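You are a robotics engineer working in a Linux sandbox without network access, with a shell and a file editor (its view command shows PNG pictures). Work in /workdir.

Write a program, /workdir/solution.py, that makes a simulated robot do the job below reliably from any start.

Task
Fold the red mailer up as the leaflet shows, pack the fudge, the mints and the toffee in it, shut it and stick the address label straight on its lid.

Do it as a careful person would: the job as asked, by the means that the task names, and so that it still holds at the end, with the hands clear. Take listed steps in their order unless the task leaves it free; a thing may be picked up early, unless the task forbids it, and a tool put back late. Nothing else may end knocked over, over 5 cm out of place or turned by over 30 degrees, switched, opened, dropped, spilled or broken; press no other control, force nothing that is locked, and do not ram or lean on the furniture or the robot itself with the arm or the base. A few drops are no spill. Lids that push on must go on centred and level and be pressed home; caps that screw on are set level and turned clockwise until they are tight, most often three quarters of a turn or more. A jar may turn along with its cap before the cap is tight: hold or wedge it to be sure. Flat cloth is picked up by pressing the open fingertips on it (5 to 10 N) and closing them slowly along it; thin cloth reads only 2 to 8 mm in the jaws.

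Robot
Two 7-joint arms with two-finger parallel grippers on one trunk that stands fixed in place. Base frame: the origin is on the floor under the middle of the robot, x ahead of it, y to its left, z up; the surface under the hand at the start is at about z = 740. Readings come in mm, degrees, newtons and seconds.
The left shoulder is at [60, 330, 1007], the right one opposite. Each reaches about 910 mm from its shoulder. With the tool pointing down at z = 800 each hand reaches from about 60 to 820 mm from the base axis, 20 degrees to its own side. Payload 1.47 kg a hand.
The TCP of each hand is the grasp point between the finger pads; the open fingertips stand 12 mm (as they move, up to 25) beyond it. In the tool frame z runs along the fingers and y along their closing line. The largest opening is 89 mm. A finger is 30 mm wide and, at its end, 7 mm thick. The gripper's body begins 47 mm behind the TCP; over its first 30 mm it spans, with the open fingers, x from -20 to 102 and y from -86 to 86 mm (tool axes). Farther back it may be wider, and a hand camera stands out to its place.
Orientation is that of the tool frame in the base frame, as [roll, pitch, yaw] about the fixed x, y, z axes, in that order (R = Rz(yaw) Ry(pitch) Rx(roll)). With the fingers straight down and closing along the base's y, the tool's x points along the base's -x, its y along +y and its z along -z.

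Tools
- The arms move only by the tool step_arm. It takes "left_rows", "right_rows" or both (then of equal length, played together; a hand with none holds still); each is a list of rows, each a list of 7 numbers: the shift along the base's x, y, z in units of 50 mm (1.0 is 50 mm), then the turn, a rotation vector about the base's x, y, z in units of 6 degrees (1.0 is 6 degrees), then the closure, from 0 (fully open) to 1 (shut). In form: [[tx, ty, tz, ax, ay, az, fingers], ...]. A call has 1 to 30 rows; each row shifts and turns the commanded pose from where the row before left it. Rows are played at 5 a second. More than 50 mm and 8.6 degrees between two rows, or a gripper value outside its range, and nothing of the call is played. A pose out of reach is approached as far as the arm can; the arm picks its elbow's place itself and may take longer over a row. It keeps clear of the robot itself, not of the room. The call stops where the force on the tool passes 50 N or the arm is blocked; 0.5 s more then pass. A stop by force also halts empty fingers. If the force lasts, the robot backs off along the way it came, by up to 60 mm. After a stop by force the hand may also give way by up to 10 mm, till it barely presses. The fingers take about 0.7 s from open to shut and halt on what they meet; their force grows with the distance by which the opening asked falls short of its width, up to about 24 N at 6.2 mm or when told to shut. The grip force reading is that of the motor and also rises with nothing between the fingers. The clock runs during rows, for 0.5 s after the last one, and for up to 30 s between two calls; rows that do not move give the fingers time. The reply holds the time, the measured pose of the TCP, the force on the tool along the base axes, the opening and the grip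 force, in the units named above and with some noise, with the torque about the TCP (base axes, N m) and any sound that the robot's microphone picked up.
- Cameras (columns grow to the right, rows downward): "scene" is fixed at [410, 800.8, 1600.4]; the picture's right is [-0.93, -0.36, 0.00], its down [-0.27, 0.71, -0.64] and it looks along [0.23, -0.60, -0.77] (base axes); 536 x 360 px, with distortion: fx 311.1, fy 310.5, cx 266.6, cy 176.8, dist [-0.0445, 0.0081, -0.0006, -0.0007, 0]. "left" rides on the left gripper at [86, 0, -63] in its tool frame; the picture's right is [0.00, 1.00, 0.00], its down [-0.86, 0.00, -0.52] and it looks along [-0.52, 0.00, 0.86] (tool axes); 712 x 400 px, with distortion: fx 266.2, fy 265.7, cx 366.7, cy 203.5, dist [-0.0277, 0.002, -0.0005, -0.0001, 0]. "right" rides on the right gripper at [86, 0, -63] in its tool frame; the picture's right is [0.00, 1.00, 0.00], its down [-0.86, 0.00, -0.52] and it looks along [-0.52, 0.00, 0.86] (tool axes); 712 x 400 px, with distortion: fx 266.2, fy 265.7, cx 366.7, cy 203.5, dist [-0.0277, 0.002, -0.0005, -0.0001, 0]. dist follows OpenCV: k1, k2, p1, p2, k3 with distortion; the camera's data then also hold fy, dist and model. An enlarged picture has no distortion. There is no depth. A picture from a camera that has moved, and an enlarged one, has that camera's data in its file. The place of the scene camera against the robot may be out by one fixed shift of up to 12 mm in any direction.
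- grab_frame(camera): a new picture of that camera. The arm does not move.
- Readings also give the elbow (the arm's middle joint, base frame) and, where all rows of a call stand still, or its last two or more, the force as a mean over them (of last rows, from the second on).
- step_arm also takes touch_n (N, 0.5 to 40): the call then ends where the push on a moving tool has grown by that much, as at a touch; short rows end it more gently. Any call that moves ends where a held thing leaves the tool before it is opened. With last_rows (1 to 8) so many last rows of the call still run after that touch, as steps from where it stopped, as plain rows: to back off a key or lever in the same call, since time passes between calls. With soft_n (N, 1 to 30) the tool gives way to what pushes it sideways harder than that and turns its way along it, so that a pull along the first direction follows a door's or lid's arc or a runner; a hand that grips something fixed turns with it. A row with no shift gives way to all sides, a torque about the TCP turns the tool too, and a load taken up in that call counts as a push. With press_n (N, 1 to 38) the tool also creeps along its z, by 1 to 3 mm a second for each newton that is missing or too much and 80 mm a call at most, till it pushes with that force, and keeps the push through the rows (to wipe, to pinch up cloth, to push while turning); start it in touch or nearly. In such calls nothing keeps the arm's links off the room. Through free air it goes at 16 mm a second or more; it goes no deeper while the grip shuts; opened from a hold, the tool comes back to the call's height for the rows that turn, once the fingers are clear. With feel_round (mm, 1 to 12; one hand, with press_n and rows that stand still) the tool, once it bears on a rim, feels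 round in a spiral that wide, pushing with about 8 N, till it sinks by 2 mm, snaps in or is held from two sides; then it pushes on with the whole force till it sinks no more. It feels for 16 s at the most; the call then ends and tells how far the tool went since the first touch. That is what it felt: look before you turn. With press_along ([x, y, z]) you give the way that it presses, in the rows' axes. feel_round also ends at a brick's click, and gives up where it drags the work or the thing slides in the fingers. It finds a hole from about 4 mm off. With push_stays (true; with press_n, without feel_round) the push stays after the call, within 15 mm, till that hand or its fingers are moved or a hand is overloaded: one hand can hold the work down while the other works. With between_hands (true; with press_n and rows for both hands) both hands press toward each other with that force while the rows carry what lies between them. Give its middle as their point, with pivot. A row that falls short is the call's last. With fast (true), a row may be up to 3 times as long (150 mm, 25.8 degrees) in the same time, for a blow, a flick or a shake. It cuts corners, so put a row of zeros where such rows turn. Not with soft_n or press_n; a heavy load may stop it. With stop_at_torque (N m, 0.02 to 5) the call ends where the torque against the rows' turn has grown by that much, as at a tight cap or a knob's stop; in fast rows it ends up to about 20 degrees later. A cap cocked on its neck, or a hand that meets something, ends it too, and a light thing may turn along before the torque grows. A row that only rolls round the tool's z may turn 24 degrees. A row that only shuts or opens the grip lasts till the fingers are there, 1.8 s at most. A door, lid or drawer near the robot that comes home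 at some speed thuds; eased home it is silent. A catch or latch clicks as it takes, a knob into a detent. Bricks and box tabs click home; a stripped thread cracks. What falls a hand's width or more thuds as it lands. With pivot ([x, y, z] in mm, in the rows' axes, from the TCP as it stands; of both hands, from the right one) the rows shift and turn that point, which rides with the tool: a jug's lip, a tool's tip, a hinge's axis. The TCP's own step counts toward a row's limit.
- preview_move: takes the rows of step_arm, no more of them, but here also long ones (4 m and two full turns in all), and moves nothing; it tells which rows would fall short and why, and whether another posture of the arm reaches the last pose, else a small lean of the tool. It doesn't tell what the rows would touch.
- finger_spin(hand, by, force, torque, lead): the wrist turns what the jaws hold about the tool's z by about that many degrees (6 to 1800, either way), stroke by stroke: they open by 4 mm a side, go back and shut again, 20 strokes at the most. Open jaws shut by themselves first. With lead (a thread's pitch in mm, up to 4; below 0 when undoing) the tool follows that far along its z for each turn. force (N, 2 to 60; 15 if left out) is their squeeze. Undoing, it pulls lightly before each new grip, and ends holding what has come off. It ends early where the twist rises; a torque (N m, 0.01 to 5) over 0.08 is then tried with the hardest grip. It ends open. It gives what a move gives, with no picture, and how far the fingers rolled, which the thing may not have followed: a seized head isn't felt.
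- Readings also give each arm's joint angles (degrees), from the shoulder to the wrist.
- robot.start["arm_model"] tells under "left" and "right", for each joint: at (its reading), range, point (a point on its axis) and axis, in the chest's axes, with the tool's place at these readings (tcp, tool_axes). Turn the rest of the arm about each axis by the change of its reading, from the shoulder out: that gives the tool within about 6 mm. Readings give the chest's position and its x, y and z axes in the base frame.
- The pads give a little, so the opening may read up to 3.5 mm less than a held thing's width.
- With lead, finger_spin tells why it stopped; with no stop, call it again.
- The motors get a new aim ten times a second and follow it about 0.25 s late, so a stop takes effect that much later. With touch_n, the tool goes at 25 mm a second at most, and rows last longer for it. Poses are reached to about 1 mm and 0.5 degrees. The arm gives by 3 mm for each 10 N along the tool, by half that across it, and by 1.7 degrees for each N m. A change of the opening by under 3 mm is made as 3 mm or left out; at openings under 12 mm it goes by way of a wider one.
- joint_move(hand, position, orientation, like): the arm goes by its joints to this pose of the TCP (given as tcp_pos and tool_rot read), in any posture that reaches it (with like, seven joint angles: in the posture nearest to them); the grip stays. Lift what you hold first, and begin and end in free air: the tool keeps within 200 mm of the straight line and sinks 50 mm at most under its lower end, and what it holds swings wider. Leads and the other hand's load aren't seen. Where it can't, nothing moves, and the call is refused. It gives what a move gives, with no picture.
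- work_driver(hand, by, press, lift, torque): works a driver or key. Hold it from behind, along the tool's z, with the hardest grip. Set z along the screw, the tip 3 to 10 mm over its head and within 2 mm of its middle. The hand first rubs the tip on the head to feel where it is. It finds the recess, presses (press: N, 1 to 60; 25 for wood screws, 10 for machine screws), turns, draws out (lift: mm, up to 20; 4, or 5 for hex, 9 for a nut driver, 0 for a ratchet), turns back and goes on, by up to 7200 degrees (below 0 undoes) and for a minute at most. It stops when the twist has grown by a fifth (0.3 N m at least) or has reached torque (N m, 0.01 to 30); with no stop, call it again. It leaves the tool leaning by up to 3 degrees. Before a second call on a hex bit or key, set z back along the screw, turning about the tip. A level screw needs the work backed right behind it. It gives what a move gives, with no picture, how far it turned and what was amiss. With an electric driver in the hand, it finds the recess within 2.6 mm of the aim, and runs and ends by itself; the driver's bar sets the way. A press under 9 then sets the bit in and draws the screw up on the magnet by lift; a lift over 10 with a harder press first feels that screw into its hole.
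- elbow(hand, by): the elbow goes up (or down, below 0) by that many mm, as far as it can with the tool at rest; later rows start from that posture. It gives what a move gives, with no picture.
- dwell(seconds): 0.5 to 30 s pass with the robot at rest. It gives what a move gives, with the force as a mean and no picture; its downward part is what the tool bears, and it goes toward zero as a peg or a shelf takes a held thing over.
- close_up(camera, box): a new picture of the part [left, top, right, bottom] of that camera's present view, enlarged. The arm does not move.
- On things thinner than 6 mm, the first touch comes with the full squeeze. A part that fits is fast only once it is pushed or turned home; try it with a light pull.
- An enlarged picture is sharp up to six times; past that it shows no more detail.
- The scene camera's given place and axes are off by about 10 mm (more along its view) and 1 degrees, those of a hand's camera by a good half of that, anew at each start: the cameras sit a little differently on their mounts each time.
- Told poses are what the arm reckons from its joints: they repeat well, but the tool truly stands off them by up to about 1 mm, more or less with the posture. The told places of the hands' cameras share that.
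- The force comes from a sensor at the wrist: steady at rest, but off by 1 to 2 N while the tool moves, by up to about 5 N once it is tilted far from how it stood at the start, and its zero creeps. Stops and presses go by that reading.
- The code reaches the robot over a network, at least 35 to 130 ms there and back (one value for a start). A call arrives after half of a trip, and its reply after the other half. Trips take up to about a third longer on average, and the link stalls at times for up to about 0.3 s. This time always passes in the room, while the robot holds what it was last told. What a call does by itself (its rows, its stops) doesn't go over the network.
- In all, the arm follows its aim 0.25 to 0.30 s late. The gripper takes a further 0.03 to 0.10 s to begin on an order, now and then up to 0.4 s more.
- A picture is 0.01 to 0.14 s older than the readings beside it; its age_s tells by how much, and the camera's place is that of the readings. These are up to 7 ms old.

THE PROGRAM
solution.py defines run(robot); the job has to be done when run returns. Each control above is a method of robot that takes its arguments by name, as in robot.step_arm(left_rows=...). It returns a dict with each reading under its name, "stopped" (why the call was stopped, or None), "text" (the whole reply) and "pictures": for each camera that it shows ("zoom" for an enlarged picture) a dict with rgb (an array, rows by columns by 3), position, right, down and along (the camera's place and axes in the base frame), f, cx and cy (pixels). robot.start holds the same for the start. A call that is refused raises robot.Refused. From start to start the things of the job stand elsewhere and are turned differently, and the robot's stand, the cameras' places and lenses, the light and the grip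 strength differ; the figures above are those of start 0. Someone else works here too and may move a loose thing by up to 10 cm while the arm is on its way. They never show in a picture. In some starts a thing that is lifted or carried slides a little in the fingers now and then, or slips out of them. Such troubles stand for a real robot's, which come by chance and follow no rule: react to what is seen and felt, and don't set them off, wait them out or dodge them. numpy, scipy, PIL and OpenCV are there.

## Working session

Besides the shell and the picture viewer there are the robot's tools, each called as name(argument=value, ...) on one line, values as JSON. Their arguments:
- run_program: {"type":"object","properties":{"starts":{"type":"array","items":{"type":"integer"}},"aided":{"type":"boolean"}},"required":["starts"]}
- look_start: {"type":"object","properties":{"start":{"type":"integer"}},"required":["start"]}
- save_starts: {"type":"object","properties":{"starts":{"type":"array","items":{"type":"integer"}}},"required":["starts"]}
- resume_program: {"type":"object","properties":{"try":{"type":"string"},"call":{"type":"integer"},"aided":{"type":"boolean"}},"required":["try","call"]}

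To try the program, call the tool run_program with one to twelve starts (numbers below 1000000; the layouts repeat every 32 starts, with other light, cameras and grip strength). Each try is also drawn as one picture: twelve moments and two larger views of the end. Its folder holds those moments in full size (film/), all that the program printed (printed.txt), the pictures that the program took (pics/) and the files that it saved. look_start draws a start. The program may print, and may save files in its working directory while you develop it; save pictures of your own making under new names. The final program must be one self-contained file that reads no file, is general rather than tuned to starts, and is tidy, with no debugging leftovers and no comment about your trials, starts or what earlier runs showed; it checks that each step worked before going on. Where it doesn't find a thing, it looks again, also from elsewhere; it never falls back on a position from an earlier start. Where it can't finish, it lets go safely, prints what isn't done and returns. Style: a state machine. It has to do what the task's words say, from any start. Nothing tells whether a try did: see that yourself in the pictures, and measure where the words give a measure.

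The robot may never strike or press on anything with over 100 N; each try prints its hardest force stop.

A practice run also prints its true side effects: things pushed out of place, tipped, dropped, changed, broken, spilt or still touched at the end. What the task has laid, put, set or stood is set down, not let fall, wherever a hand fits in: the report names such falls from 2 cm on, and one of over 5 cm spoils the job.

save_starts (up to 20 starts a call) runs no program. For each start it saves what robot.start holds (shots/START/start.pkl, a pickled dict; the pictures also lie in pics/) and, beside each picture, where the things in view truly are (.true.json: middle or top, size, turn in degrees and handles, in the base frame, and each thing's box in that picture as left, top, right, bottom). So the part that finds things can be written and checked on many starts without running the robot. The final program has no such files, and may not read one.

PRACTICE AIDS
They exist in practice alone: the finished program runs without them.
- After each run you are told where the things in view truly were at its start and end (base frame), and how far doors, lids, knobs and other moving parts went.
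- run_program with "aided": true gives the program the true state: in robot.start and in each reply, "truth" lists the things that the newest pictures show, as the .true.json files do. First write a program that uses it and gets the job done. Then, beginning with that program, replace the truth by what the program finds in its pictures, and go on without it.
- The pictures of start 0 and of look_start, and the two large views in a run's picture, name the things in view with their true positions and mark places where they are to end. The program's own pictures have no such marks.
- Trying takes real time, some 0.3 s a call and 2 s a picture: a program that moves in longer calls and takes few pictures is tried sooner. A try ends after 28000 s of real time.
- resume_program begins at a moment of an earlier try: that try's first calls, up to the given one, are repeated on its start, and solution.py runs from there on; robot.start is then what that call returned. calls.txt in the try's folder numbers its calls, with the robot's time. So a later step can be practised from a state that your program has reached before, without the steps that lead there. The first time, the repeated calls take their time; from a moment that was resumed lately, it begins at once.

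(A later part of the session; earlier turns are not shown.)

run_program(starts=[1,3,7,8,11,16,22,24], aided=true)

```text
start 1: the program ran to its end; ended at 811 s after 401 calls; force stops 0; side effects: none; picture: runs/058_start1/film.png
truly, at the start (base frame, mm): red mailer middle [462.0, -129.0, 741.0], turned -127.0 degrees; fudge middle [385.0, 335.0, 749.0], turned -103.0 degrees; red mailer inside top [466.0, -132.0, 743.0], turned -127.0 degrees; mints middle [342.0, 212.0, 749.0], turned -90.0 degrees; toffee middle [461.0, -408.0, 749.0], turned 131.0 degrees; address label middle [575.0, -445.0, 810.0], turned -104.0 degrees; red mailer left front ear middle [469.0, 23.0, 741.0], turned to -0.0 degrees (shut 90.0, open 0.0); red mailer right back ear middle [456.0, -282.0, 741.0], turned to 0.0 degrees (shut 90.0, open 0.0); red mailer right lid wing middle [535.0, -326.0, 741.0], turned to 0.0 degrees (shut 90.0, open 0.0); red mailer right outer wall middle [383.0, -235.0, 741.0], turned to -0.0 degrees (shut 90.0, open 0.0); red mailer left wall top middle [561.0, 2.0, 741.0], turned to 0.0 degrees (shut 90.0, open 0.0); red mailer left outer wall middle [542.0, -23.0, 741.0], turned to -0.0 degrees (shut 90.0, open 0.0); red mailer back wall middle [533.0, -182.0, 741.0], turned to -0.0 degrees (shut 90.0, open 0.0); red mailer right wall top middle [363.0, -261.0, 741.0], turned to 0.0 degrees (shut 90.0, open 0.0); red mailer left inner wall middle [580.0, 28.0, 741.0], turned to 0.0 degrees (shut 90.0, open 0.0); red mailer lid middle [602.0, -234.0, 741.0], turned to -0.0 degrees (shut 90.0, open 0.0)
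truly, at the end (base frame, mm): red mailer middle [371.0, 12.0, 741.0], turned -92.0 degrees; fudge middle [428.0, 310.0, 749.0], turned -103.0 degrees; red mailer inside top [375.0, 12.0, 743.0], turned -92.0 degrees; mints middle [343.0, 413.0, 749.0], turned -90.0 degrees; toffee middle [461.0, -408.0, 749.0], turned 131.0 degrees; address label middle [575.0, -445.0, 810.0], turned -104.0 degrees; red mailer left lid wing middle [454.0, 122.0, 857.0], turned to -1.1 degrees (shut 90.0, open 0.0); red mailer right lid wing middle [444.0, -105.0, 857.0], turned to 0.3 degrees (shut 90.0, open 0.0); red mailer left inner wall middle [377.0, 144.0, 811.0], turned to 51.8 degrees (shut 90.0, open 0.0); red mailer tuck flap middle [461.0, 8.0, 937.0], turned to 0.1 degrees (shut 90.0, open 0.0); red mailer left wall top middle [378.0, 159.0, 784.0], turned to 29.4 degrees (shut 90.0, open 0.0); red mailer right inner wall middle [363.0, -184.0, 748.0], turned to 0.3 degrees (shut 90.0, open 0.0); red mailer left outer wall middle [377.0, 136.0, 761.0], turned to 42.7 degrees (shut 90.0, open 0.0); red mailer left back ear middle [413.0, 112.0, 773.0], turned to 86.4 degrees (shut 90.0, open 0.0); mailer leaflet middle [636.0, 344.0, 873.0], turned -109.0 degrees; red mailer left front ear middle [341.0, 114.0, 771.0], turned to 88.4 degrees (shut 90.0, open 0.0)
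truly, parts that move: red mailer left front ear turns from 90 (shut) to 0 (open) degrees: -0 at the start, -75.3 to 172 on the way, 88.4 at the end; red mailer right back ear turns from 90 (shut) to 0 (open) degrees: 0 at the start, -40.4 to 168.3 on the way, 85.8 at the end; red mailer right lid wing turns from 90 (shut) to 0 (open) degrees: 0 at the start, 0 to 0.5 on the way, 0.3 at the end; red mailer right outer wall turns from 90 (shut) to 0 (open) degrees: -0 at the start, -0 to 12.5 on the way, 3.9 at the end; red mailer left wall top turns from 90 (shut) to 0 (open) degrees: 0 at the start, -0.5 to 94 on the way, 29.4 at the end; red mailer left outer wall turns from 90 (shut) to 0 (open) degrees: -0 at the start, -0.3 to 90.5 on the way, 42.7 at the end; red mailer back wall turns from 90 (shut) to 0 (open) degrees: -0 at the start, -1.4 to 153 on the way, 80.8 at the end; red mailer right wall top turns from 90 (shut) to 0 (open) degrees: 0 at the start, 0 to 0.4 on the way, 0.4 at the end
0 0s survey
9 10s clear_table
19 29s clear_table
29 44s clear_table
29 44s place_blank
     met[97, 97, 97, 97, 96, 96] (357,-20,-91) err(1,0,1)
77 111s lift_lid
     met[87] (354,-20,-90) err(0,-0,-0) back=43/44
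91 153s crease_back
     met[95] (346,-21,-93) err(0,-0,0) back=86/153 Lbe=-20/-19 Rbe=-20/-19
106 191s crease_front
     met[91] (346,-18,-96) err(0,1,0) front=85/85 back=85/85 Lfe=-36/-36 Rfe=-35/-36
127 245s fold_ears
     met[92] (347,-19,-96) err(-0,0,-0) Rfe=90/90 Rbe=89/87
154 316s fold_ears
     met[88, 88] (352,-1,-90) err(-0,-1,0) Lfe=89/91 Lbe=89/88
184 389s fold_side
     met[84] (354,2,-90) err(1,-1,0) Louter=50/52 Ltop=44/50 Linner=68/64
238 493s fold_side
     met[81] (359,4,-91) err(1,-1,0) Louter=44/44 Ltop=22/30 Linner=60/52
292 598s fold_side
     met[83] (364,7,-92) err(1,-1,-0)
346 703s fold_side
     met[83] (372,11,-92) err(1,-1,-0)
Not done: fold the side walls, pack the sweets, fold the wings, shut the lid, stick on the label
end 401 811.1

start 3: the program ran to its end; ended at 652 s after 297 calls; force stops 0; side effects: none; picture: runs/058_start3/film.png
truly, at the start (base frame, mm): red mailer middle [542.0, 93.0, 741.0], turned -84.0 degrees; fudge middle [764.0, 316.0, 749.0], turned 36.0 degrees; red mailer inside top [546.0, 93.0, 743.0], turned -84.0 degrees; mints middle [511.0, 415.0, 749.0], turned 114.0 degrees; toffee middle [857.0, -85.0, 749.0], turned -29.0 degrees; address label middle [682.0, -317.0, 810.0], turned -108.0 degrees; red mailer left front ear middle [443.0, 210.0, 741.0], turned to -0.0 degrees (shut 90.0, open 0.0); red mailer left outer wall middle [528.0, 225.0, 741.0], turned to -0.0 degrees (shut 90.0, open 0.0); red mailer left wall top middle [525.0, 257.0, 741.0], turned to 0.0 degrees (shut 90.0, open 0.0); red mailer left inner wall middle [522.0, 289.0, 741.0], turned to 0.0 degrees (shut 90.0, open 0.0); red mailer left back ear middle [615.0, 227.0, 741.0], turned to 0.0 degrees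 (shut 90.0, open 0.0); red mailer front wall middle [454.0, 84.0, 741.0], turned to 0.0 degrees (shut 90.0, open 0.0); red mailer right front ear middle [468.0, -41.0, 741.0], turned to -0.0 degrees (shut 90.0, open 0.0); red mailer back wall middle [629.0, 102.0, 741.0], turned to -0.0 degrees (shut 90.0, open 0.0); red mailer right inner wall middle [561.0, -103.0, 741.0], turned to 0.0 degrees (shut 90.0, open 0.0); red mailer right wall top middle [558.0, -71.0, 741.0], turned to 0.0 degrees (shut 90.0, open 0.0)
truly, at the end (base frame, mm): red mailer middle [501.0, 39.0, 741.0], turned -91.0 degrees; fudge middle [504.0, 108.0, 752.0], turned -1.0 degrees; red mailer inside top [505.0, 39.0, 743.0], turned -91.0 degrees; mints middle [503.0, 37.0, 752.0], turned -1.0 degrees; toffee middle [505.0, -31.0, 752.0], turned -1.0 degrees; address label middle [682.0, -317.0, 810.0], turned -108.0 degrees; red mailer left lid wing middle [562.0, 151.0, 858.0], turned to 1.0 degrees (shut 90.0, open 0.0); red mailer tuck flap middle [561.0, 38.0, 940.0], turned to 0.1 degrees (shut 90.0, open 0.0); red mailer left wall top middle [502.0, 139.0, 800.0], turned to 84.7 degrees (shut 90.0, open 0.0); red mailer right lid wing middle [558.0, -75.0, 858.0], turned to 1.0 degrees (shut 90.0, open 0.0); red mailer left outer wall middle [503.0, 142.0, 771.0], turned to 89.5 degrees (shut 90.0, open 0.0); red mailer left inner wall middle [502.0, 135.0, 772.0], turned to 94.6 degrees (shut 90.0, open 0.0); red mailer lid middle [561.0, 38.0, 857.0], turned to 0.3 degrees (shut 90.0, open 0.0); red mailer right wall top middle [499.0, -61.0, 800.0], turned to 86.4 degrees (shut 90.0, open 0.0); red mailer right front ear middle [466.0, -61.0, 769.0], turned to 89.5 degrees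 (shut 90.0, open 0.0); red mailer right outer wall middle [499.0, -65.0, 771.0], turned to 89.5 degrees (shut 90.0, open 0.0)
truly, parts that move: red mailer left front ear turns from 90 (shut) to 0 (open) degrees: -0 at the start, -72.3 to 172 on the way, 89.5 at the end; red mailer left outer wall turns from 90 (shut) to 0 (open) degrees: -0 at the start, -0.2 to 90.4 on the way, 89.5 at the end; red mailer left wall top turns from 90 (shut) to 0 (open) degrees: 0 at the start, -0.5 to 86.3 on the way, 84.7 at the end; red mailer left inner wall turns from 90 (shut) to 0 (open) degrees: 0 at the start, 0 to 113.1 on the way, 94.6 at the end; red mailer left back ear turns from 90 (shut) to 0 (open) degrees: 0 at the start, -38.7 to 169 on the way, 89.5 at the end; red mailer front wall turns from 90 (shut) to 0 (open) degrees: 0 at the start, -4.4 to 159.4 on the way, 90 at the end; red mailer right front ear turns from 90 (shut) to 0 (open) degrees: -0 at the start, -72.3 to 172 on the way, 89.5 at the end; red mailer back wall turns from 90 (shut) to 0 (open) degrees: -0 at the start, -0.9 to 152.4 on the way, 89.3 at the end
0 0s survey
9 9s clear_table
9 9s place_blank
     met[99, 99, 99] (507,5,-89) err(-0,-1,-1)
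30 42s lift_lid
     met[92] (504,6,-88) err(-0,-0,-1) back=44/44 lid=1/9
44 82s crease_back
     met[97] (496,4,-90) err(0,0,-0) back=86/152 lid=1/1 Lbe=-18/-18 Rbe=-17/-18
59 119s crease_front
     met[93] (489,3,-87) err(0,-1,-0) front=86/86 back=82/82 Lfe=-34/-34 Rfe=-34/-34
79 172s fold_ears
     met[81, 96] (500,39,-90) err(-1,-1,-0) Rfe=89/91 Rbe=90/86
105 240s fold_ears
     met[92] (501,39,-91) err(-0,-1,-1) Lfe=90/90 Lbe=89/88
128 300s fold_side
     met[92] (501,39,-91) err(0,0,-0) back=88/88 Louter=90/90 Ltop=86/85 Linner=94/94
157 364s fold_side
     met[86] (501,40,-91) err(-0,1,-0) Router=90/90 Rtop=86/86 Rinner=94/93
197 444s pack
     met[91] (500,39,-91) err(-1,-0,-0)
216 484s pack
228 507s pack
     met[92] (501,39,-91) err(-0,-0,-0)
247 546s pack
pack: the fingers have landed on the mints
     met[90] (501,38,-91) err(-0,-1,-0)
262 581s recover
     met[91] (501,38,-91) err(-0,-1,-0)
266 588s pack
     met[91, 88] (501,38,-91) err(-0,-1,-0)
Not done: pack the sweets, fold the wings, shut the lid, stick on the label
end 297 652.1

start 7: the program ran to its end; ended at 938 s after 427 calls; force stops 0; side effects: none; picture: runs/058_start7/film.png
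truly, at the start (base frame, mm): red mailer middle [635.0, -141.0, 741.0], turned 26.0 degrees; fudge middle [435.0, 256.0, 749.0], turned 39.0 degrees; red mailer inside top [633.0, -137.0, 743.0], turned 26.0 degrees; mints middle [633.0, 243.0, 749.0], turned 46.0 degrees; toffee middle [441.0, -362.0, 749.0], turned -107.0 degrees; address label middle [585.0, -366.0, 810.0], turned -121.0 degrees; label stand middle [593.0, -371.0, 775.0], turned -121.0 degrees; red mailer left front ear middle [559.0, -273.0, 741.0], turned to -0.0 degrees (shut 90.0, open 0.0); red mailer left inner wall middle [457.0, -226.0, 741.0], turned to 0.0 degrees (shut 90.0, open 0.0); red mailer left wall top middle [486.0, -212.0, 741.0], turned to 0.0 degrees (shut 90.0, open 0.0); red mailer left outer wall middle [515.0, -198.0, 741.0], turned to -0.0 degrees (shut 90.0, open 0.0); red mailer tuck flap middle [523.0, 91.0, 741.0], turned to -0.0 degrees (shut 90.0, open 0.0); red mailer front wall middle [673.0, -220.0, 741.0], turned to 0.0 degrees (shut 90.0, open 0.0); red mailer lid middle [559.0, 17.0, 741.0], turned to -0.0 degrees (shut 90.0, open 0.0); red mailer left lid wing middle [456.0, -32.0, 741.0], turned to 0.0 degrees (shut 90.0, open 0.0); red mailer left back ear middle [483.0, -117.0, 741.0], turned to 0.0 degrees (shut 90.0, open 0.0)
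truly, at the end (base frame, mm): red mailer middle [424.0, -20.0, 741.0], turned -76.0 degrees; fudge middle [411.0, 42.0, 752.0], turned 14.0 degrees; red mailer inside top [428.0, -19.0, 743.0], turned -76.0 degrees; mints middle [424.0, -20.0, 752.0], turned 13.0 degrees; toffee middle [440.0, -82.0, 752.0], turned 14.0 degrees; address label middle [585.0, -366.0, 810.0], turned -121.0 degrees; red mailer right lid wing middle [464.0, -104.0, 845.0], turned to 89.9 degrees (shut 90.0, open 0.0); red mailer tuck flap middle [414.0, -22.0, 908.0], turned to 60.9 degrees (shut 90.0, open 0.0); red mailer left lid wing middle [418.0, 74.0, 845.0], turned to 89.9 degrees (shut 90.0, open 0.0); red mailer right wall top middle [449.0, -117.0, 800.0], turned to 87.0 degrees (shut 90.0, open 0.0); red mailer left wall top middle [399.0, 78.0, 800.0], turned to 85.9 degrees (shut 90.0, open 0.0); red mailer right outer wall middle [450.0, -120.0, 771.0], turned to 89.5 degrees (shut 90.0, open 0.0); red mailer right inner wall middle [448.0, -113.0, 771.0], turned to 92.2 degrees (shut 90.0, open 0.0); red mailer lid middle [460.0, -10.0, 852.0], turned to 24.1 degrees (shut 90.0, open 0.0); red mailer left outer wall middle [398.0, 81.0, 771.0], turned to 89.5 degrees (shut 90.0, open 0.0); red mailer left inner wall middle [400.0, 74.0, 771.0], turned to 93.4 degrees (shut 90.0, open 0.0)
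truly, parts that move: red mailer left front ear turns from 90 (shut) to 0 (open) degrees: -0 at the start, -75.6 to 172 on the way, 89.5 at the end; red mailer left inner wall turns from 90 (shut) to 0 (open) degrees: 0 at the start, 0 to 109.5 on the way, 93.4 at the end; red mailer left wall top turns from 90 (shut) to 0 (open) degrees: 0 at the start, -0.5 to 94.7 on the way, 85.9 at the end; red mailer left outer wall turns from 90 (shut) to 0 (open) degrees: -0 at the start, -0.1 to 90.3 on the way, 89.5 at the end; red mailer tuck flap turns from 90 (shut) to 0 (open) degrees: -0 at the start, -1.3 to 136.2 on the way, 60.9 at the end; red mailer front wall turns from 90 (shut) to 0 (open) degrees: 0 at the start, -4.8 to 160.5 on the way, 89.6 at the end; red mailer lid turns from 90 (shut) to 0 (open) degrees: -0 at the start, -0.1 to 42.2 on the way, 24.1 at the end; red mailer left lid wing turns from 90 (shut) to 0 (open) degrees: 0 at the start, 0 to 172 on the way, 89.9 at the end
0 0s survey
11 17s clear_table
21 36s clear_table
21 36s place_blank
     met[88, 95, 96, 91, 93, 90, 91, 92, 93, 95] (404,-1,-89) err(-1,-0,-0)
112 183s lift_lid
     met[85] (402,-1,-89) err(-1,0,-1) back=43/44
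128 226s crease_back
     met[90] (397,-1,-90) err(0,1,-0) back=86/154 Lbe=-22/-20 Rbe=-20/-20
143 263s crease_front
     met[89] (394,0,-93) err(-0,0,-1) front=85/85 back=83/84 Lfe=-36/-36 Rfe=-36/-36
164 316s fold_ears
     met[86] (394,0,-93) err(0,0,-1) Rfe=90/91 Rbe=89/86
189 380s fold_ears
     met[80] (395,0,-94) err(-0,0,-1) Lfe=90/91 Lbe=90/87
212 442s fold_side
     met[79] (395,-2,-94) err(0,-1,-0) front=89/90 Louter=90/90 Ltop=86/86 Linner=94/93
244 513s fold_side
     met[77] (393,-3,-95) err(-1,0,0) back=89/89 Router=90/90 Rtop=86/87 Rinner=94/92
274 578s pack
     met[77] (394,-3,-95) err(-0,-0,-0)
293 617s pack
     met[79] (394,-3,-95) err(-0,0,-0)
310 651s pack
     met[75, 74] (394,-3,-95) err(-0,-0,-0)
340 716s fold_wing
     met[75] (396,-3,-96) err(0,1,-1) Rwing=84/90
356 755s fold_wing
     met[72] (399,-3,-96) err(-0,0,-0) Lwing=97/90
372 796s shut_lid
     met[77] (419,-15,-84) err(-0,-1,-1) lid=26/17 flap=57/58
390 843s shut_lid
     met[76] (421,-18,-81) err(-1,-1,-1)
402 873s shut_lid
     met[74] (423,-19,-78) err(-0,-1,-0)
414 904s shut_lid
     met[80] (424,-20,-76) err(0,0,-0)
Not done: shut the lid, stick on the label
end 427 937.5

start 8: the program ran to its end; ended at 840 s after 371 calls; force stops 0; side effects: none; picture: runs/058_start8/film.png
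truly, at the start (base frame, mm): red mailer middle [574.0, -49.0, 741.0], turned -90.0 degrees; fudge middle [543.0, 264.0, 749.0], turned -101.0 degrees; red mailer inside top [578.0, -49.0, 743.0], turned -90.0 degrees; mints middle [727.0, 363.0, 749.0], turned -54.0 degrees; toffee middle [529.0, -382.0, 749.0], turned -35.0 degrees; address label middle [757.0, -364.0, 810.0], turned -117.0 degrees; red mailer left front ear middle [486.0, 76.0, 741.0], turned to -0.0 degrees (shut 90.0, open 0.0); red mailer left inner wall middle [572.0, 147.0, 741.0], turned to 0.0 degrees (shut 90.0, open 0.0); red mailer left wall top middle [573.0, 115.0, 741.0], turned to 0.0 degrees (shut 90.0, open 0.0); red mailer left outer wall middle [573.0, 83.0, 741.0], turned to -0.0 degrees (shut 90.0, open 0.0); red mailer front wall middle [486.0, -50.0, 741.0], turned to 0.0 degrees (shut 90.0, open 0.0); red mailer right front ear middle [488.0, -176.0, 741.0], turned to -0.0 degrees (shut 90.0, open 0.0); red mailer left back ear middle [659.0, 77.0, 741.0], turned to 0.0 degrees (shut 90.0, open 0.0); red mailer right wall top middle [575.0, -214.0, 741.0], turned to 0.0 degrees (shut 90.0, open 0.0); red mailer right inner wall middle [575.0, -246.0, 741.0], turned to 0.0 degrees (shut 90.0, open 0.0); red mailer right outer wall middle [574.0, -182.0, 741.0], turned to -0.0 degrees (shut 90.0, open 0.0)
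truly, at the end (base frame, mm): red mailer middle [514.0, -9.0, 741.0], turned -74.0 degrees; fudge middle [500.0, 54.0, 752.0], turned -165.0 degrees; red mailer inside top [518.0, -8.0, 743.0], turned -74.0 degrees; mints middle [514.0, -9.0, 752.0], turned -165.0 degrees; toffee middle [531.0, -69.0, 752.0], turned 15.0 degrees; address label middle [757.0, -364.0, 810.0], turned -117.0 degrees; red mailer left lid wing middle [509.0, 85.0, 848.0], turned to 89.9 degrees (shut 90.0, open 0.0); red mailer right lid wing middle [559.0, -92.0, 848.0], turned to 90.0 degrees (shut 90.0, open 0.0); red mailer tuck flap middle [512.0, -10.0, 912.0], turned to 62.1 degrees (shut 90.0, open 0.0); red mailer left wall top middle [487.0, 87.0, 800.0], turned to 85.3 degrees (shut 90.0, open 0.0); red mailer right wall top middle [541.0, -106.0, 800.0], turned to 87.1 degrees (shut 90.0, open 0.0); red mailer left outer wall middle [486.0, 91.0, 771.0], turned to 89.5 degrees (shut 90.0, open 0.0); red mailer left inner wall middle [488.0, 84.0, 772.0], turned to 94.0 degrees (shut 90.0, open 0.0); red mailer right outer wall middle [542.0, -109.0, 771.0], turned to 89.5 degrees (shut 90.0, open 0.0); red mailer lid middle [554.0, 2.0, 854.0], turned to 19.9 degrees (shut 90.0, open 0.0); red mailer front wall middle [457.0, -25.0, 770.0], turned to 90.1 degrees (shut 90.0, open 0.0)
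truly, parts that move: red mailer left front ear turns from 90 (shut) to 0 (open) degrees: -0 at the start, -65.4 to 172 on the way, 89.5 at the end; red mailer left inner wall turns from 90 (shut) to 0 (open) degrees: 0 at the start, 0 to 107.5 on the way, 94 at the end; red mailer left wall top turns from 90 (shut) to 0 (open) degrees: 0 at the start, -0.5 to 92.1 on the way, 85.3 at the end; red mailer left outer wall turns from 90 (shut) to 0 (open) degrees: -0 at the start, -0.1 to 90.4 on the way, 89.5 at the end; red mailer front wall turns from 90 (shut) to 0 (open) degrees: 0 at the start, -5 to 158 on the way, 90.1 at the end; red mailer right front ear turns from 90 (shut) to 0 (open) degrees: -0 at the start, -65.4 to 172 on the way, 89.5 at the end; red mailer left back ear turns from 90 (shut) to 0 (open) degrees: 0 at the start, -40.2 to 167.4 on the way, 89.5 at the end; red mailer right wall top turns from 90 (shut) to 0 (open) degrees: 0 at the start, 0 to 98.8 on the way, 87.1 at the end
0 0s survey
9 9s clear_table
19 27s clear_table
19 27s place_blank
     met[98, 98, 98, 97] (504,-1,-90) err(0,0,-0)
49 65s lift_lid
     met[91] (503,0,-89) err(0,0,-0) back=43/44
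63 105s crease_back
     met[95] (496,-1,-92) err(1,0,0) back=87/153 Lbe=-20/-19 Rbe=-19/-19
78 142s crease_front
     met[92] (490,-2,-88) err(-0,-0,-0) front=82/83 back=84/84 Lfe=-32/-32 Rfe=-32/-32
97 192s fold_ears
     met[91] (490,-2,-88) err(0,-0,-0) Rfe=89/91 Rbe=89/85
120 256s fold_ears
     met[93] (491,-3,-88) err(0,0,-0) Lfe=90/90 Lbe=89/87
143 316s fold_side
     met[85] (491,-2,-88) err(0,-1,0) front=88/90 Louter=90/90 Ltop=86/86 Linner=94/93
176 386s fold_side
     met[86] (492,-3,-88) err(-0,-0,0) back=89/89 Router=90/90 Rtop=86/88 Rinner=94/92
218 470s pack
     met[91] (493,-3,-88) err(1,0,0)
237 509s pack
     met[89] (493,-3,-88) err(1,0,0)
256 545s pack
     met[90, 90] (493,-2,-88) err(1,1,0)
284 607s fold_wing
     met[87] (495,-2,-88) err(0,1,0) Rwing=76/90
300 648s fold_wing
     met[82] (497,-3,-88) err(0,1,0) Lwing=74/90
316 690s shut_lid
     met[74] (508,-7,-80) err(0,0,-0) lid=20/16 flap=57/57
334 737s shut_lid
     met[80] (511,-8,-78) err(0,0,-0)
346 771s shut_lid
     met[82] (513,-8,-76) err(-0,-0,-0)
358 804s shut_lid
     met[90] (514,-9,-74) err(0,-0,-0)
Not done: shut the lid, stick on the label
end 371 840.3

start 11: the program ran to its end; ended at 881 s after 395 calls; force stops 0; side effects: none; picture: runs/058_start11/film.png
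truly, at the start (base frame, mm): red mailer middle [562.0, -24.0, 741.0], turned -91.0 degrees; fudge middle [510.0, 251.0, 749.0], turned -123.0 degrees; red mailer inside top [566.0, -24.0, 743.0], turned -91.0 degrees; mints middle [743.0, 232.0, 749.0], turned -164.0 degrees; toffee middle [435.0, -295.0, 749.0], turned 50.0 degrees; address label middle [550.0, -373.0, 810.0], turned -75.0 degrees; label stand middle [559.0, -370.0, 775.0], turned -75.0 degrees; red mailer right inner wall middle [560.0, -220.0, 741.0], turned to 0.0 degrees (shut 90.0, open 0.0); red mailer right wall top middle [560.0, -189.0, 741.0], turned to 0.0 degrees (shut 90.0, open 0.0); red mailer right outer wall middle [561.0, -156.0, 741.0], turned to -0.0 degrees (shut 90.0, open 0.0); red mailer right front ear middle [474.0, -149.0, 741.0], turned to -0.0 degrees (shut 90.0, open 0.0); red mailer right back ear middle [647.0, -151.0, 741.0], turned to 0.0 degrees (shut 90.0, open 0.0); red mailer left front ear middle [476.0, 103.0, 741.0], turned to -0.0 degrees (shut 90.0, open 0.0); red mailer left wall top middle [563.0, 141.0, 741.0], turned to 0.0 degrees (shut 90.0, open 0.0); red mailer left outer wall middle [563.0, 109.0, 741.0], turned to -0.0 degrees (shut 90.0, open 0.0); red mailer left inner wall middle [564.0, 173.0, 741.0], turned to 0.0 degrees (shut 90.0, open 0.0)
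truly, at the end (base frame, mm): red mailer middle [469.0, 30.0, 741.0], turned -73.0 degrees; fudge middle [456.0, 97.0, 752.0], turned -163.0 degrees; red mailer inside top [473.0, 31.0, 743.0], turned -73.0 degrees; mints middle [473.0, 30.0, 752.0], turned -163.0 degrees; toffee middle [491.0, -34.0, 752.0], turned -163.0 degrees; address label middle [550.0, -373.0, 810.0], turned -75.0 degrees; red mailer left lid wing middle [460.0, 123.0, 847.0], turned to 89.8 degrees (shut 90.0, open 0.0); red mailer tuck flap middle [463.0, 28.0, 909.0], turned to 62.7 degrees (shut 90.0, open 0.0); red mailer left wall top middle [440.0, 125.0, 800.0], turned to 85.1 degrees (shut 90.0, open 0.0); red mailer right lid wing middle [515.0, -53.0, 847.0], turned to 89.8 degrees (shut 90.0, open 0.0); red mailer left outer wall middle [439.0, 129.0, 771.0], turned to 89.5 degrees (shut 90.0, open 0.0); red mailer lid middle [507.0, 41.0, 853.0], turned to 22.0 degrees (shut 90.0, open 0.0); red mailer left inner wall middle [441.0, 122.0, 772.0], turned to 94.2 degrees (shut 90.0, open 0.0); label stand middle [559.0, -370.0, 775.0], turned -75.0 degrees; red mailer right wall top middle [499.0, -66.0, 800.0], turned to 89.1 degrees (shut 90.0, open 0.0); red mailer right outer wall middle [500.0, -69.0, 771.0], turned to 89.5 degrees (shut 90.0, open 0.0)
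truly, parts that move: red mailer right inner wall turns from 90 (shut) to 0 (open) degrees: 0 at the start, 0 to 109.7 on the way, 90.2 at the end; red mailer right wall top turns from 90 (shut) to 0 (open) degrees: 0 at the start, 0 to 98.6 on the way, 89.1 at the end; red mailer right outer wall turns from 90 (shut) to 0 (open) degrees: -0 at the start, -0 to 90.4 on the way, 89.5 at the end; red mailer right front ear turns from 90 (shut) to 0 (open) degrees: -0 at the start, -76.5 to 172 on the way, 89.5 at the end; red mailer right back ear turns from 90 (shut) to 0 (open) degrees: 0 at the start, -35.1 to 170.6 on the way, 89.5 at the end; red mailer left front ear turns from 90 (shut) to 0 (open) degrees: -0 at the start, -76.5 to 172 on the way, 89.5 at the end; red mailer left wall top turns from 90 (shut) to 0 (open) degrees: 0 at the start, -0.5 to 92.6 on the way, 85.1 at the end; red mailer left outer wall turns from 90 (shut) to 0 (open) degrees: -0 at the start, -0.2 to 90 on the way, 89.5 at the end
0 0s survey
9 10s clear_table
19 28s clear_table
29 43s clear_table
29 43s place_blank
     met[97, 97, 98, 98] (452,-1,-90) err(-1,0,-0)
59 82s lift_lid
     met[90] (449,-0,-89) err(-1,-0,1) back=44/44
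73 123s crease_back
     met[96] (441,-1,-92) err(0,-0,0) back=85/151 Lbe=-14/-16 Rbe=-16/-16
90 165s crease_front
     met[95] (435,-3,-89) err(-0,-0,-0) front=86/86 back=83/83 Lfe=-36/-36 Rfe=-37/-36
111 222s fold_ears
     met[84, 96] (449,41,-90) err(-1,-0,0) Rfe=90/90 Rbe=90/88
137 289s fold_ears
     met[96] (450,41,-89) err(-1,0,1) Lfe=90/91 Lbe=90/87
160 349s fold_side
     met[90] (451,40,-89) err(-1,-1,-0) back=88/88 Louter=90/90 Ltop=86/86 Linner=94/94
192 420s fold_side
     met[92] (453,41,-89) err(-0,0,0) Router=90/90 Rtop=86/90 Rinner=94/90
222 487s pack
     met[89] (452,40,-89) err(-1,-1,0)
241 526s pack
251 539s pack
261 551s pack
     met[88] (452,40,-89) err(-1,-1,0)
278 586s pack
     met[89, 87] (452,40,-89) err(-1,-1,0)
308 653s fold_wing
     met[86] (455,38,-88) err(-0,-1,-0) Rwing=91/90
324 694s fold_wing
     met[84] (456,38,-88) err(-0,-1,0) Lwing=94/90
340 735s shut_lid
     met[74] (465,34,-80) err(-1,-1,-0) lid=20/16 flap=59/58
358 784s shut_lid
     met[79] (468,32,-76) err(-0,-0,1)
370 816s shut_lid
     met[87] (468,31,-74) err(-1,-0,-0)
382 847s shut_lid
     met[90] (469,30,-73) err(-0,-0,0)
Not done: shut the lid, stick on the label
end 395 881.3

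start 16: the program ran to its end; ended at 898 s after 414 calls; force stops 0; side effects: none; picture: runs/058_start16/film.png
truly, at the start (base frame, mm): red mailer middle [419.0, -148.0, 741.0], turned -72.0 degrees; fudge middle [394.0, 202.0, 749.0], turned -99.0 degrees; red mailer inside top [423.0, -147.0, 743.0], turned -72.0 degrees; mints middle [502.0, 236.0, 749.0], turned 74.0 degrees; toffee middle [326.0, -427.0, 749.0], turned 114.0 degrees; address label middle [422.0, -437.0, 810.0], turned -85.0 degrees; red mailer left back ear middle [463.0, -2.0, 741.0], turned to 0.0 degrees (shut 90.0, open 0.0); red mailer left inner wall middle [359.0, 39.0, 741.0], turned to 0.0 degrees (shut 90.0, open 0.0); red mailer left wall top middle [369.0, 9.0, 741.0], turned to 0.0 degrees (shut 90.0, open 0.0); red mailer left lid wing middle [552.0, 13.0, 741.0], turned to 0.0 degrees (shut 90.0, open 0.0); red mailer left outer wall middle [379.0, -22.0, 741.0], turned to -0.0 degrees (shut 90.0, open 0.0); label stand middle [431.0, -436.0, 775.0], turned -85.0 degrees; red mailer right wall top middle [469.0, -306.0, 741.0], turned to 0.0 degrees (shut 90.0, open 0.0); red mailer right front ear middle [375.0, -295.0, 741.0], turned to -0.0 degrees (shut 90.0, open 0.0); red mailer right inner wall middle [479.0, -336.0, 741.0], turned to 0.0 degrees (shut 90.0, open 0.0); red mailer right outer wall middle [459.0, -275.0, 741.0], turned to -0.0 degrees (shut 90.0, open 0.0)
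truly, at the end (base frame, mm): red mailer middle [468.0, 35.0, 741.0], turned -108.0 degrees; fudge middle [485.0, 96.0, 752.0], turned 163.0 degrees; red mailer inside top [472.0, 34.0, 743.0], turned -108.0 degrees; mints middle [469.0, 35.0, 752.0], turned -17.0 degrees; toffee middle [455.0, -29.0, 752.0], turned 165.0 degrees; address label middle [422.0, -437.0, 810.0], turned -85.0 degrees; red mailer tuck flap middle [457.0, 39.0, 907.0], turned to 60.7 degrees (shut 90.0, open 0.0); red mailer left lid wing middle [512.0, 118.0, 845.0], turned to 89.7 degrees (shut 90.0, open 0.0); red mailer right lid wing middle [455.0, -57.0, 845.0], turned to 89.9 degrees (shut 90.0, open 0.0); red mailer left wall top middle [499.0, 131.0, 800.0], turned to 84.5 degrees (shut 90.0, open 0.0); label stand middle [431.0, -436.0, 775.0], turned -85.0 degrees; red mailer left outer wall middle [500.0, 134.0, 771.0], turned to 89.5 degrees (shut 90.0, open 0.0); red mailer left inner wall middle [498.0, 127.0, 772.0], turned to 94.8 degrees (shut 90.0, open 0.0); red mailer right wall top middle [437.0, -60.0, 800.0], turned to 84.7 degrees (shut 90.0, open 0.0); red mailer lid middle [503.0, 24.0, 852.0], turned to 24.8 degrees (shut 90.0, open 0.0); red mailer right outer wall middle [436.0, -63.0, 771.0], turned to 89.5 degrees (shut 90.0, open 0.0)
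truly, parts that move: red mailer left back ear turns from 90 (shut) to 0 (open) degrees: 0 at the start, -41.3 to 167.5 on the way, 89.5 at the end; red mailer left inner wall turns from 90 (shut) to 0 (open) degrees: 0 at the start, 0 to 110.4 on the way, 94.8 at the end; red mailer left wall top turns from 90 (shut) to 0 (open) degrees: 0 at the start, -0.5 to 87.8 on the way, 84.5 at the end; red mailer left lid wing turns from 90 (shut) to 0 (open) degrees: 0 at the start, 0 to 172 on the way, 89.7 at the end; red mailer left outer wall turns from 90 (shut) to 0 (open) degrees: -0 at the start, -0.2 to 90.5 on the way, 89.5 at the end; red mailer right wall top turns from 90 (shut) to 0 (open) degrees: 0 at the start, 0 to 97.3 on the way, 84.7 at the end; red mailer right front ear turns from 90 (shut) to 0 (open) degrees: -0 at the start, -73.9 to 172 on the way, 89.5 at the end; red mailer right inner wall turns from 90 (shut) to 0 (open) degrees: 0 at the start, 0 to 109.2 on the way, 94.6 at the end
0 0s survey
11 15s clear_table
21 35s clear_table
31 50s clear_table
31 50s place_blank
     met[98, 98, 98, 99, 99] (354,-1,-90) err(-0,1,-0)
76 112s lift_lid
     met[92] (351,-1,-89) err(0,0,-0) back=43/43
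92 156s crease_back
     met[97] (344,-2,-91) err(0,0,-0) back=86/86 Lbe=-21/-20 Rbe=-19/-20
111 205s crease_front
     met[94] (344,-4,-89) err(-0,0,-1) front=84/84 Lfe=-35/-34 Rfe=-36/-34
130 256s fold_ears
     met[84, 93] (453,30,-91) err(-1,0,-1) Rfe=89/90 Rbe=90/87
156 322s fold_ears
     met[93] (453,30,-92) err(-0,1,-1) Lfe=91/91 Lbe=89/87
179 381s fold_side
     met[91] (453,30,-92) err(0,1,-1) front=88/90 Louter=90/90 Ltop=86/86 Linner=94/94
213 452s fold_side
     met[89] (452,30,-93) err(-1,2,-1) Router=90/90 Rtop=86/85 Rinner=94/94
239 510s pack
     met[95] (453,29,-93) err(-0,1,-1)
258 548s pack
268 563s pack
278 574s pack
     met[91] (453,29,-93) err(-0,1,-1)
297 613s pack
     met[86, 87] (453,29,-93) err(-0,1,-1)
327 675s fold_wing
     met[89] (455,30,-94) err(-0,1,-1) Rwing=90/90
343 715s fold_wing
     met[82] (457,30,-95) err(-0,1,-1) Lwing=90/90
359 755s shut_lid
     met[70] (464,33,-101) err(-1,1,-0) lid=23/17 flap=56/54
377 801s shut_lid
     met[74] (465,34,-104) err(-1,1,-1)
389 832s shut_lid
     met[86] (466,35,-106) err(-1,-0,-0)
401 863s shut_lid
     met[91] (467,35,-108) err(-1,0,-0) flap=61/61
Not done: shut the lid, stick on the label
end 414 897.9

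start 22: the program ran to its end; ended at 891 s after 393 calls; force stops 0; side effects: none; picture: runs/058_start22/film.png
truly, at the start (base frame, mm): red mailer middle [420.0, -77.0, 741.0], turned -100.0 degrees; fudge middle [493.0, 241.0, 749.0], turned -95.0 degrees; red mailer inside top [424.0, -78.0, 743.0], turned -100.0 degrees; mints middle [580.0, 128.0, 749.0], turned 26.0 degrees; toffee middle [427.0, -437.0, 749.0], turned 97.0 degrees; address label middle [512.0, -435.0, 810.0], turned -88.0 degrees; red mailer right inner wall middle [386.0, -271.0, 741.0], turned to 0.0 degrees (shut 90.0, open 0.0); red mailer right wall top middle [392.0, -240.0, 741.0], turned to 0.0 degrees (shut 90.0, open 0.0); red mailer right outer wall middle [397.0, -208.0, 741.0], turned to -0.0 degrees (shut 90.0, open 0.0); red mailer left front ear middle [357.0, 62.0, 741.0], turned to -0.0 degrees (shut 90.0, open 0.0); red mailer left outer wall middle [443.0, 53.0, 741.0], turned to -0.0 degrees (shut 90.0, open 0.0); red mailer right back ear middle [484.0, -217.0, 741.0], turned to 0.0 degrees (shut 90.0, open 0.0); red mailer left wall top middle [449.0, 85.0, 741.0], turned to 0.0 degrees (shut 90.0, open 0.0); label stand middle [521.0, -435.0, 775.0], turned -88.0 degrees; red mailer left inner wall middle [455.0, 116.0, 741.0], turned to 0.0 degrees (shut 90.0, open 0.0); red mailer right front ear middle [313.0, -186.0, 741.0], turned to -0.0 degrees (shut 90.0, open 0.0)
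truly, at the end (base frame, mm): red mailer middle [435.0, -11.0, 741.0], turned -73.0 degrees; fudge middle [421.0, 54.0, 752.0], turned -165.0 degrees; red mailer inside top [439.0, -10.0, 743.0], turned -73.0 degrees; mints middle [437.0, -9.0, 752.0], turned 16.0 degrees; toffee middle [458.0, -66.0, 752.0], turned -164.0 degrees; address label middle [512.0, -435.0, 810.0], turned -88.0 degrees; red mailer left lid wing middle [428.0, 83.0, 847.0], turned to 90.2 degrees (shut 90.0, open 0.0); red mailer right lid wing middle [480.0, -94.0, 847.0], turned to 90.0 degrees (shut 90.0, open 0.0); red mailer tuck flap middle [430.0, -13.0, 910.0], turned to 62.0 degrees (shut 90.0, open 0.0); red mailer right wall top middle [464.0, -107.0, 800.0], turned to 87.8 degrees (shut 90.0, open 0.0); red mailer left wall top middle [407.0, 85.0, 800.0], turned to 84.0 degrees (shut 90.0, open 0.0); red mailer right outer wall middle [465.0, -110.0, 771.0], turned to 89.5 degrees (shut 90.0, open 0.0); red mailer right inner wall middle [463.0, -104.0, 771.0], turned to 91.5 degrees (shut 90.0, open 0.0); red mailer left outer wall middle [406.0, 88.0, 771.0], turned to 89.5 degrees (shut 90.0, open 0.0); red mailer left inner wall middle [408.0, 81.0, 772.0], turned to 95.3 degrees (shut 90.0, open 0.0); red mailer lid middle [473.0, 0.0, 853.0], turned to 21.4 degrees (shut 90.0, open 0.0)
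truly, parts that move: red mailer right inner wall turns from 90 (shut) to 0 (open) degrees: 0 at the start, 0 to 100.8 on the way, 91.5 at the end; red mailer right wall top turns from 90 (shut) to 0 (open) degrees: 0 at the start, -0.5 to 98.4 on the way, 87.8 at the end; red mailer right outer wall turns from 90 (shut) to 0 (open) degrees: -0 at the start, -0.1 to 90.4 on the way, 89.5 at the end; red mailer left front ear turns from 90 (shut) to 0 (open) degrees: -0 at the start, -76.5 to 172 on the way, 89.5 at the end; red mailer left outer wall turns from 90 (shut) to 0 (open) degrees: -0 at the start, -0 to 90.4 on the way, 89.5 at the end; red mailer right back ear turns from 90 (shut) to 0 (open) degrees: 0 at the start, -43.7 to 167.2 on the way, 89.5 at the end; red mailer left wall top turns from 90 (shut) to 0 (open) degrees: 0 at the start, 0 to 88.6 on the way, 84 at the end; red mailer left inner wall turns from 90 (shut) to 0 (open) degrees: 0 at the start, 0 to 109.8 on the way, 95.3 at the end
0 0s survey
9 9s clear_table
19 29s clear_table
29 44s clear_table
29 44s place_blank
     met[98, 98, 98, 98] (355,-1,-91) err(-1,1,-0)
59 84s lift_lid
     met[89] (351,-1,-92) err(0,1,-0) back=43/44
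73 126s crease_back
     met[98] (344,-0,-90) err(-0,1,-0) back=87/87 Lbe=-22/-22 Rbe=-22/-22
92 176s crease_front
     met[95] (342,-2,-88) err(0,0,0) front=86/86 Lfe=-36/-36 Rfe=-36/-36
111 227s fold_ears
     met[84, 95] (412,0,-90) err(-0,0,0) Rfe=90/91 Rbe=90/87
137 292s fold_ears
     met[95] (412,-0,-90) err(-0,1,-0) Lfe=90/91 Lbe=90/86
160 353s fold_side
     met[93] (412,0,-90) err(0,0,-0) Louter=90/90 Ltop=86/85 Linner=94/95
198 432s fold_side
     met[91] (411,1,-90) err(-0,1,-0) Router=90/90 Rtop=86/88 Rinner=94/91
228 498s pack
     met[94] (411,0,-90) err(0,1,-0)
247 538s pack
257 552s pack
     met[95] (411,-0,-90) err(0,1,-0)
276 591s pack
     met[94, 94] (412,-1,-90) err(-0,1,-0)
306 659s fold_wing
     met[93] (413,-1,-90) err(-0,0,-0) Rwing=95/90
322 700s fold_wing
     met[88] (415,-1,-90) err(0,0,-0) Lwing=76/90
338 743s shut_lid
     met[71] (431,-8,-79) err(-0,-0,-0) lid=20/17 flap=61/60
356 793s shut_lid
     met[76] (433,-11,-77) err(-0,0,0)
368 824s shut_lid
     met[81] (434,-10,-75) err(0,-0,0)
380 856s shut_lid
     met[84] (435,-11,-73) err(0,-0,-0)
Not done: shut the lid, stick on the label
end 393 891.0

start 24: the program ran to its end; ended at 954 s after 410 calls; force stops 0; side effects: none; picture: runs/058_start24/film.png
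truly, at the start (base frame, mm): red mailer middle [588.0, 4.0, 741.0], turned -87.0 degrees; fudge middle [600.0, 343.0, 749.0], turned 98.0 degrees; red mailer inside top [592.0, 4.0, 743.0], turned -87.0 degrees; mints middle [815.0, 242.0, 749.0], turned 176.0 degrees; toffee middle [566.0, -326.0, 749.0], turned 50.0 degrees; address label middle [692.0, -392.0, 810.0], turned -90.0 degrees; red mailer left front ear middle [495.0, 125.0, 741.0], turned to -0.0 degrees (shut 90.0, open 0.0); red mailer left inner wall middle [578.0, 200.0, 741.0], turned to 0.0 degrees (shut 90.0, open 0.0); red mailer left wall top middle [580.0, 168.0, 741.0], turned to 0.0 degrees (shut 90.0, open 0.0); red mailer right front ear middle [508.0, -127.0, 741.0], turned to -0.0 degrees (shut 90.0, open 0.0); red mailer left outer wall middle [581.0, 136.0, 741.0], turned to -0.0 degrees (shut 90.0, open 0.0); red mailer front wall middle [501.0, -1.0, 741.0], turned to 0.0 degrees (shut 90.0, open 0.0); red mailer right outer wall middle [595.0, -129.0, 741.0], turned to -0.0 degrees (shut 90.0, open 0.0); red mailer right wall top middle [597.0, -161.0, 741.0], turned to 0.0 degrees (shut 90.0, open 0.0); red mailer left back ear middle [668.0, 134.0, 741.0], turned to 0.0 degrees (shut 90.0, open 0.0); red mailer right inner wall middle [599.0, -193.0, 741.0], turned to 0.0 degrees (shut 90.0, open 0.0)
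truly, at the end (base frame, mm): red mailer middle [540.0, 6.0, 741.0], turned -104.0 degrees; fudge middle [553.0, 71.0, 752.0], turned -13.0 degrees; red mailer inside top [543.0, 5.0, 743.0], turned -104.0 degrees; mints middle [539.0, 4.0, 752.0], turned 166.0 degrees; toffee middle [526.0, -61.0, 752.0], turned 167.0 degrees; address label middle [692.0, -392.0, 810.0], turned -90.0 degrees; red mailer right lid wing middle [537.0, -88.0, 847.0], turned to 89.7 degrees (shut 90.0, open 0.0); red mailer tuck flap middle [535.0, 7.0, 911.0], turned to 62.7 degrees (shut 90.0, open 0.0); red mailer left lid wing middle [581.0, 90.0, 847.0], turned to 90.4 degrees (shut 90.0, open 0.0); red mailer right wall top middle [516.0, -91.0, 800.0], turned to 85.9 degrees (shut 90.0, open 0.0); red mailer left wall top middle [563.0, 103.0, 800.0], turned to 86.2 degrees (shut 90.0, open 0.0); red mailer left front ear middle [532.0, 111.0, 769.0], turned to 89.5 degrees (shut 90.0, open 0.0); red mailer right outer wall middle [515.0, -94.0, 771.0], turned to 89.5 degrees (shut 90.0, open 0.0); red mailer right inner wall middle [516.0, -88.0, 771.0], turned to 93.4 degrees (shut 90.0, open 0.0); red mailer right back ear middle [548.0, -99.0, 770.0], turned to 89.5 degrees (shut 90.0, open 0.0); red mailer left outer wall middle [564.0, 107.0, 771.0], turned to 89.5 degrees (shut 90.0, open 0.0)
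truly, parts that move: red mailer left front ear turns from 90 (shut) to 0 (open) degrees: -0 at the start, -72.3 to 172 on the way, 89.5 at the end; red mailer left inner wall turns from 90 (shut) to 0 (open) degrees: 0 at the start, 0 to 109.2 on the way, 93 at the end; red mailer left wall top turns from 90 (shut) to 0 (open) degrees: 0 at the start, -0.6 to 98.6 on the way, 86.2 at the end; red mailer right front ear turns from 90 (shut) to 0 (open) degrees: -0 at the start, -72.3 to 172 on the way, 89.5 at the end; red mailer left outer wall turns from 90 (shut) to 0 (open) degrees: -0 at the start, -0.3 to 90.4 on the way, 89.5 at the end; red mailer front wall turns from 90 (shut) to 0 (open) degrees: 0 at the start, -5.3 to 159.4 on the way, 90.2 at the end; red mailer right outer wall turns from 90 (shut) to 0 (open) degrees: -0 at the start, -0.1 to 90.4 on the way, 89.5 at the end; red mailer right wall top turns from 90 (shut) to 0 (open) degrees: 0 at the start, 0 to 98.1 on the way, 85.9 at the end
0 0s survey
9 9s clear_table
19 29s clear_table
19 29s place_blank
     met[99, 98, 99, 99] (552,0,-89) err(-1,-1,-0)
49 69s lift_lid
     met[99] (554,1,-90) err(-1,-1,-1)
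63 110s clear_table
63 110s place_blank
     met[99, 99] (550,1,-90) err(-1,-0,-1)
75 124s lift_lid
     met[91] (547,-1,-91) err(-1,-1,-0) back=44/45
89 166s crease_back
     met[97] (539,-1,-94) err(-0,-1,-0) back=92/160 Lbe=-36/-34 Rbe=-34/-34
105 204s crease_front
     met[94] (529,-1,-90) err(0,-1,-0) front=86/86 back=85/85 Lfe=-35/-34 Rfe=-35/-34
125 258s fold_ears
     met[94] (529,-2,-91) err(-1,-1,-1) back=91/91 Rfe=89/91 Rbe=89/88
148 321s fold_ears
     met[90] (529,-2,-91) err(0,-1,-1) Lfe=90/90 Lbe=89/90
171 385s fold_side
     met[87] (529,-2,-91) err(0,-1,-0) Louter=90/90 Ltop=86/87 Linner=94/93
209 466s fold_side
     met[88] (528,-2,-91) err(-1,-0,-0) front=91/90 Router=90/90 Rtop=86/86 Rinner=94/93
249 549s pack
     met[88] (529,-2,-92) err(0,-0,-1)
266 587s pack
     met[83] (529,-2,-92) err(0,0,-1)
283 624s pack
293 641s pack
     met[87, 84] (529,-2,-92) err(0,-1,-1)
323 711s fold_wing
     met[82] (531,-1,-92) err(0,-1,-0) Rwing=75/90
339 754s fold_wing
     met[81] (533,-0,-93) err(-0,-0,-1) Lwing=84/91
355 800s shut_lid
     met[75] (536,1,-97) err(-0,-1,-1) lid=18/16 flap=55/55
373 851s shut_lid
     met[72] (537,3,-100) err(0,-1,-1)
385 884s shut_lid
     met[74] (539,4,-102) err(0,-1,-0)
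397 917s shut_lid
     met[76] (539,5,-104) err(-1,-1,-0) flap=64/63
Not done: shut the lid, stick on the label
end 410 953.6
```

```bash
cd /workdir && awk '$1>=316 && $1<=347' runs/058_start8/log.txt | cut -c1-220; echo; grep -n shut_lid runs/057*/log.txt | cut -c1-200
```

```text
316 690s grab_ check:1322 watch:1134 look:1123 view:1119 right
317 694s step_ shut_lid:1627 start:1197 bring:322 |l [-190.   99.  119.] F[-0. -1.  0.] g50.0
318 696s step_ shut_lid:1627 start:1199 |l [-10.  79.  35.] F[-0. -1.  0.] g50.0
319 699s step_ shut_lid:1629 grip:1232 start:1197 bring:322 |r [ 35.  59. 255.] F[ 0. -0.  0.] g50.4
320 702s step_ shut_lid:1629 grip:1233 |r [ 10.  59. 183.] F[ 1. -0.  0.] g50.4
321 704s step_ shut_lid:1629 grip:1235 |r [ 11.  59. 181.] F[ 1. -0.  1.] g2.8
322 707s step_ shut_lid:1630 |r [ 11.  56. 182.] F[ 1. -1. -0.] g3.2
323 708s step_ shut_lid:1631 jaws:294 |r [ 11.  56. 183.] F[ 1. -0.  0.] g40.0
324 709s step_ shut_lid:1632 |r [ 31.  38. 243.] F[ 0. -0.  0.] g40.0
325 713s step_ shut_lid:1636 start:1197 bring:322 |r [  0.  56. 245.] F[ 0. -0. -0.] g0.0
326 719s step_ shut_lid:1637 |r [  0. -37. 148.] F[ 2. -1.  5.] g0.0
327 725s step_ shut_lid:1637 |r [  0. -79.  64.] F[ 1. -0.  2.] g0.0
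328 728s step_ shut_lid:1638 |r [  1. -30. 101.] F[ 1. -1.  2.] g0.0
329 731s step_ shut_lid:1639 |r [  0. -35.  54.] F[ 3. -4.  5.] g0.0
330 732s step_ shut_lid:1640 lift:1202 |r [  0. -35. 112.] F[ 1. -1.  0.] g0.0
331 734s step_ shut_lid:1641 |l [-189.   99.  120.] F[ 0. -1. -0.] g50.0
332 737s step_ check:1322 watch:1134 look:1122 bring:322 |l [-191.    8.  209.] F[ 0. -1.  0.] g88.8 |r [189.  -7. 210.] F[ 0. -0.  1.] g88.8
333 737s grab_ check:1322 watch:1134 look:1123 view:1119 left
334 737s grab_ check:1322 watch:1134 look:1123 view:1119 right
335 742s step_ shut_lid:1627 start:1197 bring:322 |l [-189.   99.  119.] F[ 1. -1.  0.] g49.6
336 745s step_ shut_lid:1627 start:1199 |l [-10.  79.  35.] F[ 0. -1.  0.] g49.6
337 749s step_ shut_lid:1636 start:1197 bring:322 |r [  1. -26. 199.] F[ 0. -0. -0.] g0.0
338 756s step_ shut_lid:1637 |r [  0. -57.  71.] F[ 1. -1.  2.] g0.0
339 758s step_ shut_lid:1637 |r [ -0. -79.  64.] F[ 1. -0.  1.] g0.0
340 760s step_ shut_lid:1638 |r [ -0. -29. 101.] F[ 1. -2.  2.] g0.0
341 763s step_ shut_lid:1639 |r [  0. -35.  54.] F[ 2. -4.  4.] g0.0
342 764s step_ shut_lid:1640 lift:1202 |r [  0. -35. 112.] F[ 1. -0.  1.] g0.0
343 767s step_ shut_lid:1641 |l [-189.  100.  119.] F[-0. -1.  0.] g49.6
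344 771s step_ check:1322 watch:1134 look:1122 bring:322 |l [-194.   33.  210.] F[ 0. -1. -0.] g88.8 |r [181. -31. 210.] F[ 1. -0.  0.] g88.8
345 771s grab_ check:1322 watch:1134 look:1123 view:1119 left
346 771s grab_ check:1322 watch:1134 look:1123 view:1119 right
347 776s step_ shut_lid:1627 start:1197 bring:322 |l [-190.  100.  120.] F[-0. -1.  0.] g50.0

162:313 676s step_ shut_lid:1583 start:1173 bring:322 |l [-190.  100.  120.] F[ 0.  1. -0.] g50.0
163:314 677s step_ shut_lid:1583 start:1175 |l [-10.  80.  36.] F[ 0.  1. -0.] g50.0
164:315 680s step_ shut_lid:1585 grip:1208 start:1173 bring:322 |r [ 34.  58. 255.] F[-0. -0.  1.] g50.0
165:316 681s step_ shut_lid:1585 grip:1208 start:1175 |r [ 10.  58. 183.] F[ 0. -0.  0.] g50.0
166:317 682s step_ shut_lid:1585 grip:1209 |r [ 10.  59. 182.] F[-0. -0.  3.] g2.7
167:318 685s step_ shut_lid:1586 |r [ 10.  56. 181.] F[-1. -1.  0.] g2.7
168:319 686s step_ shut_lid:1587 jaws:294 |r [  9.  56. 182.] F[-0. -1.  1.] g40.1
169:320 688s step_ shut_lid:1588 |r [ 30.  39. 243.] F[ 0. -1.  0.] g40.1
170:321 691s step_ shut_lid:1592 start:1173 bring:322 |r [ -0.  55. 244.] F[-1. -0.  0.] g0.0
171:322 698s step_ shut_lid:1593 |r [ -1. -38. 148.] F[ 1. -2.  6.] g0.0
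172:323 704s step_ shut_lid:1593 |r [ -0. -78.  63.] F[-0. -0.  0.] g0.0
173:324 706s step_ shut_lid:1594 |r [ -1. -29. 100.] F[-0. -0.  1.] g0.0
174:325 709s step_ shut_lid:1595 |r [ -0. -33.  59.] F[-0. -0.  3.] g0.0 q[143 -52 -98 128 -61 52 83]
175:326 710s step_ shut_lid:1596 lift:1178 |r [ -0. -34. 119.] F[ 0. -0.  0.] g0.0
176:327 712s step_ shut_lid:1597 |l [-190.  100.  121.] F[ 1.  1. -1.] g50.0
```

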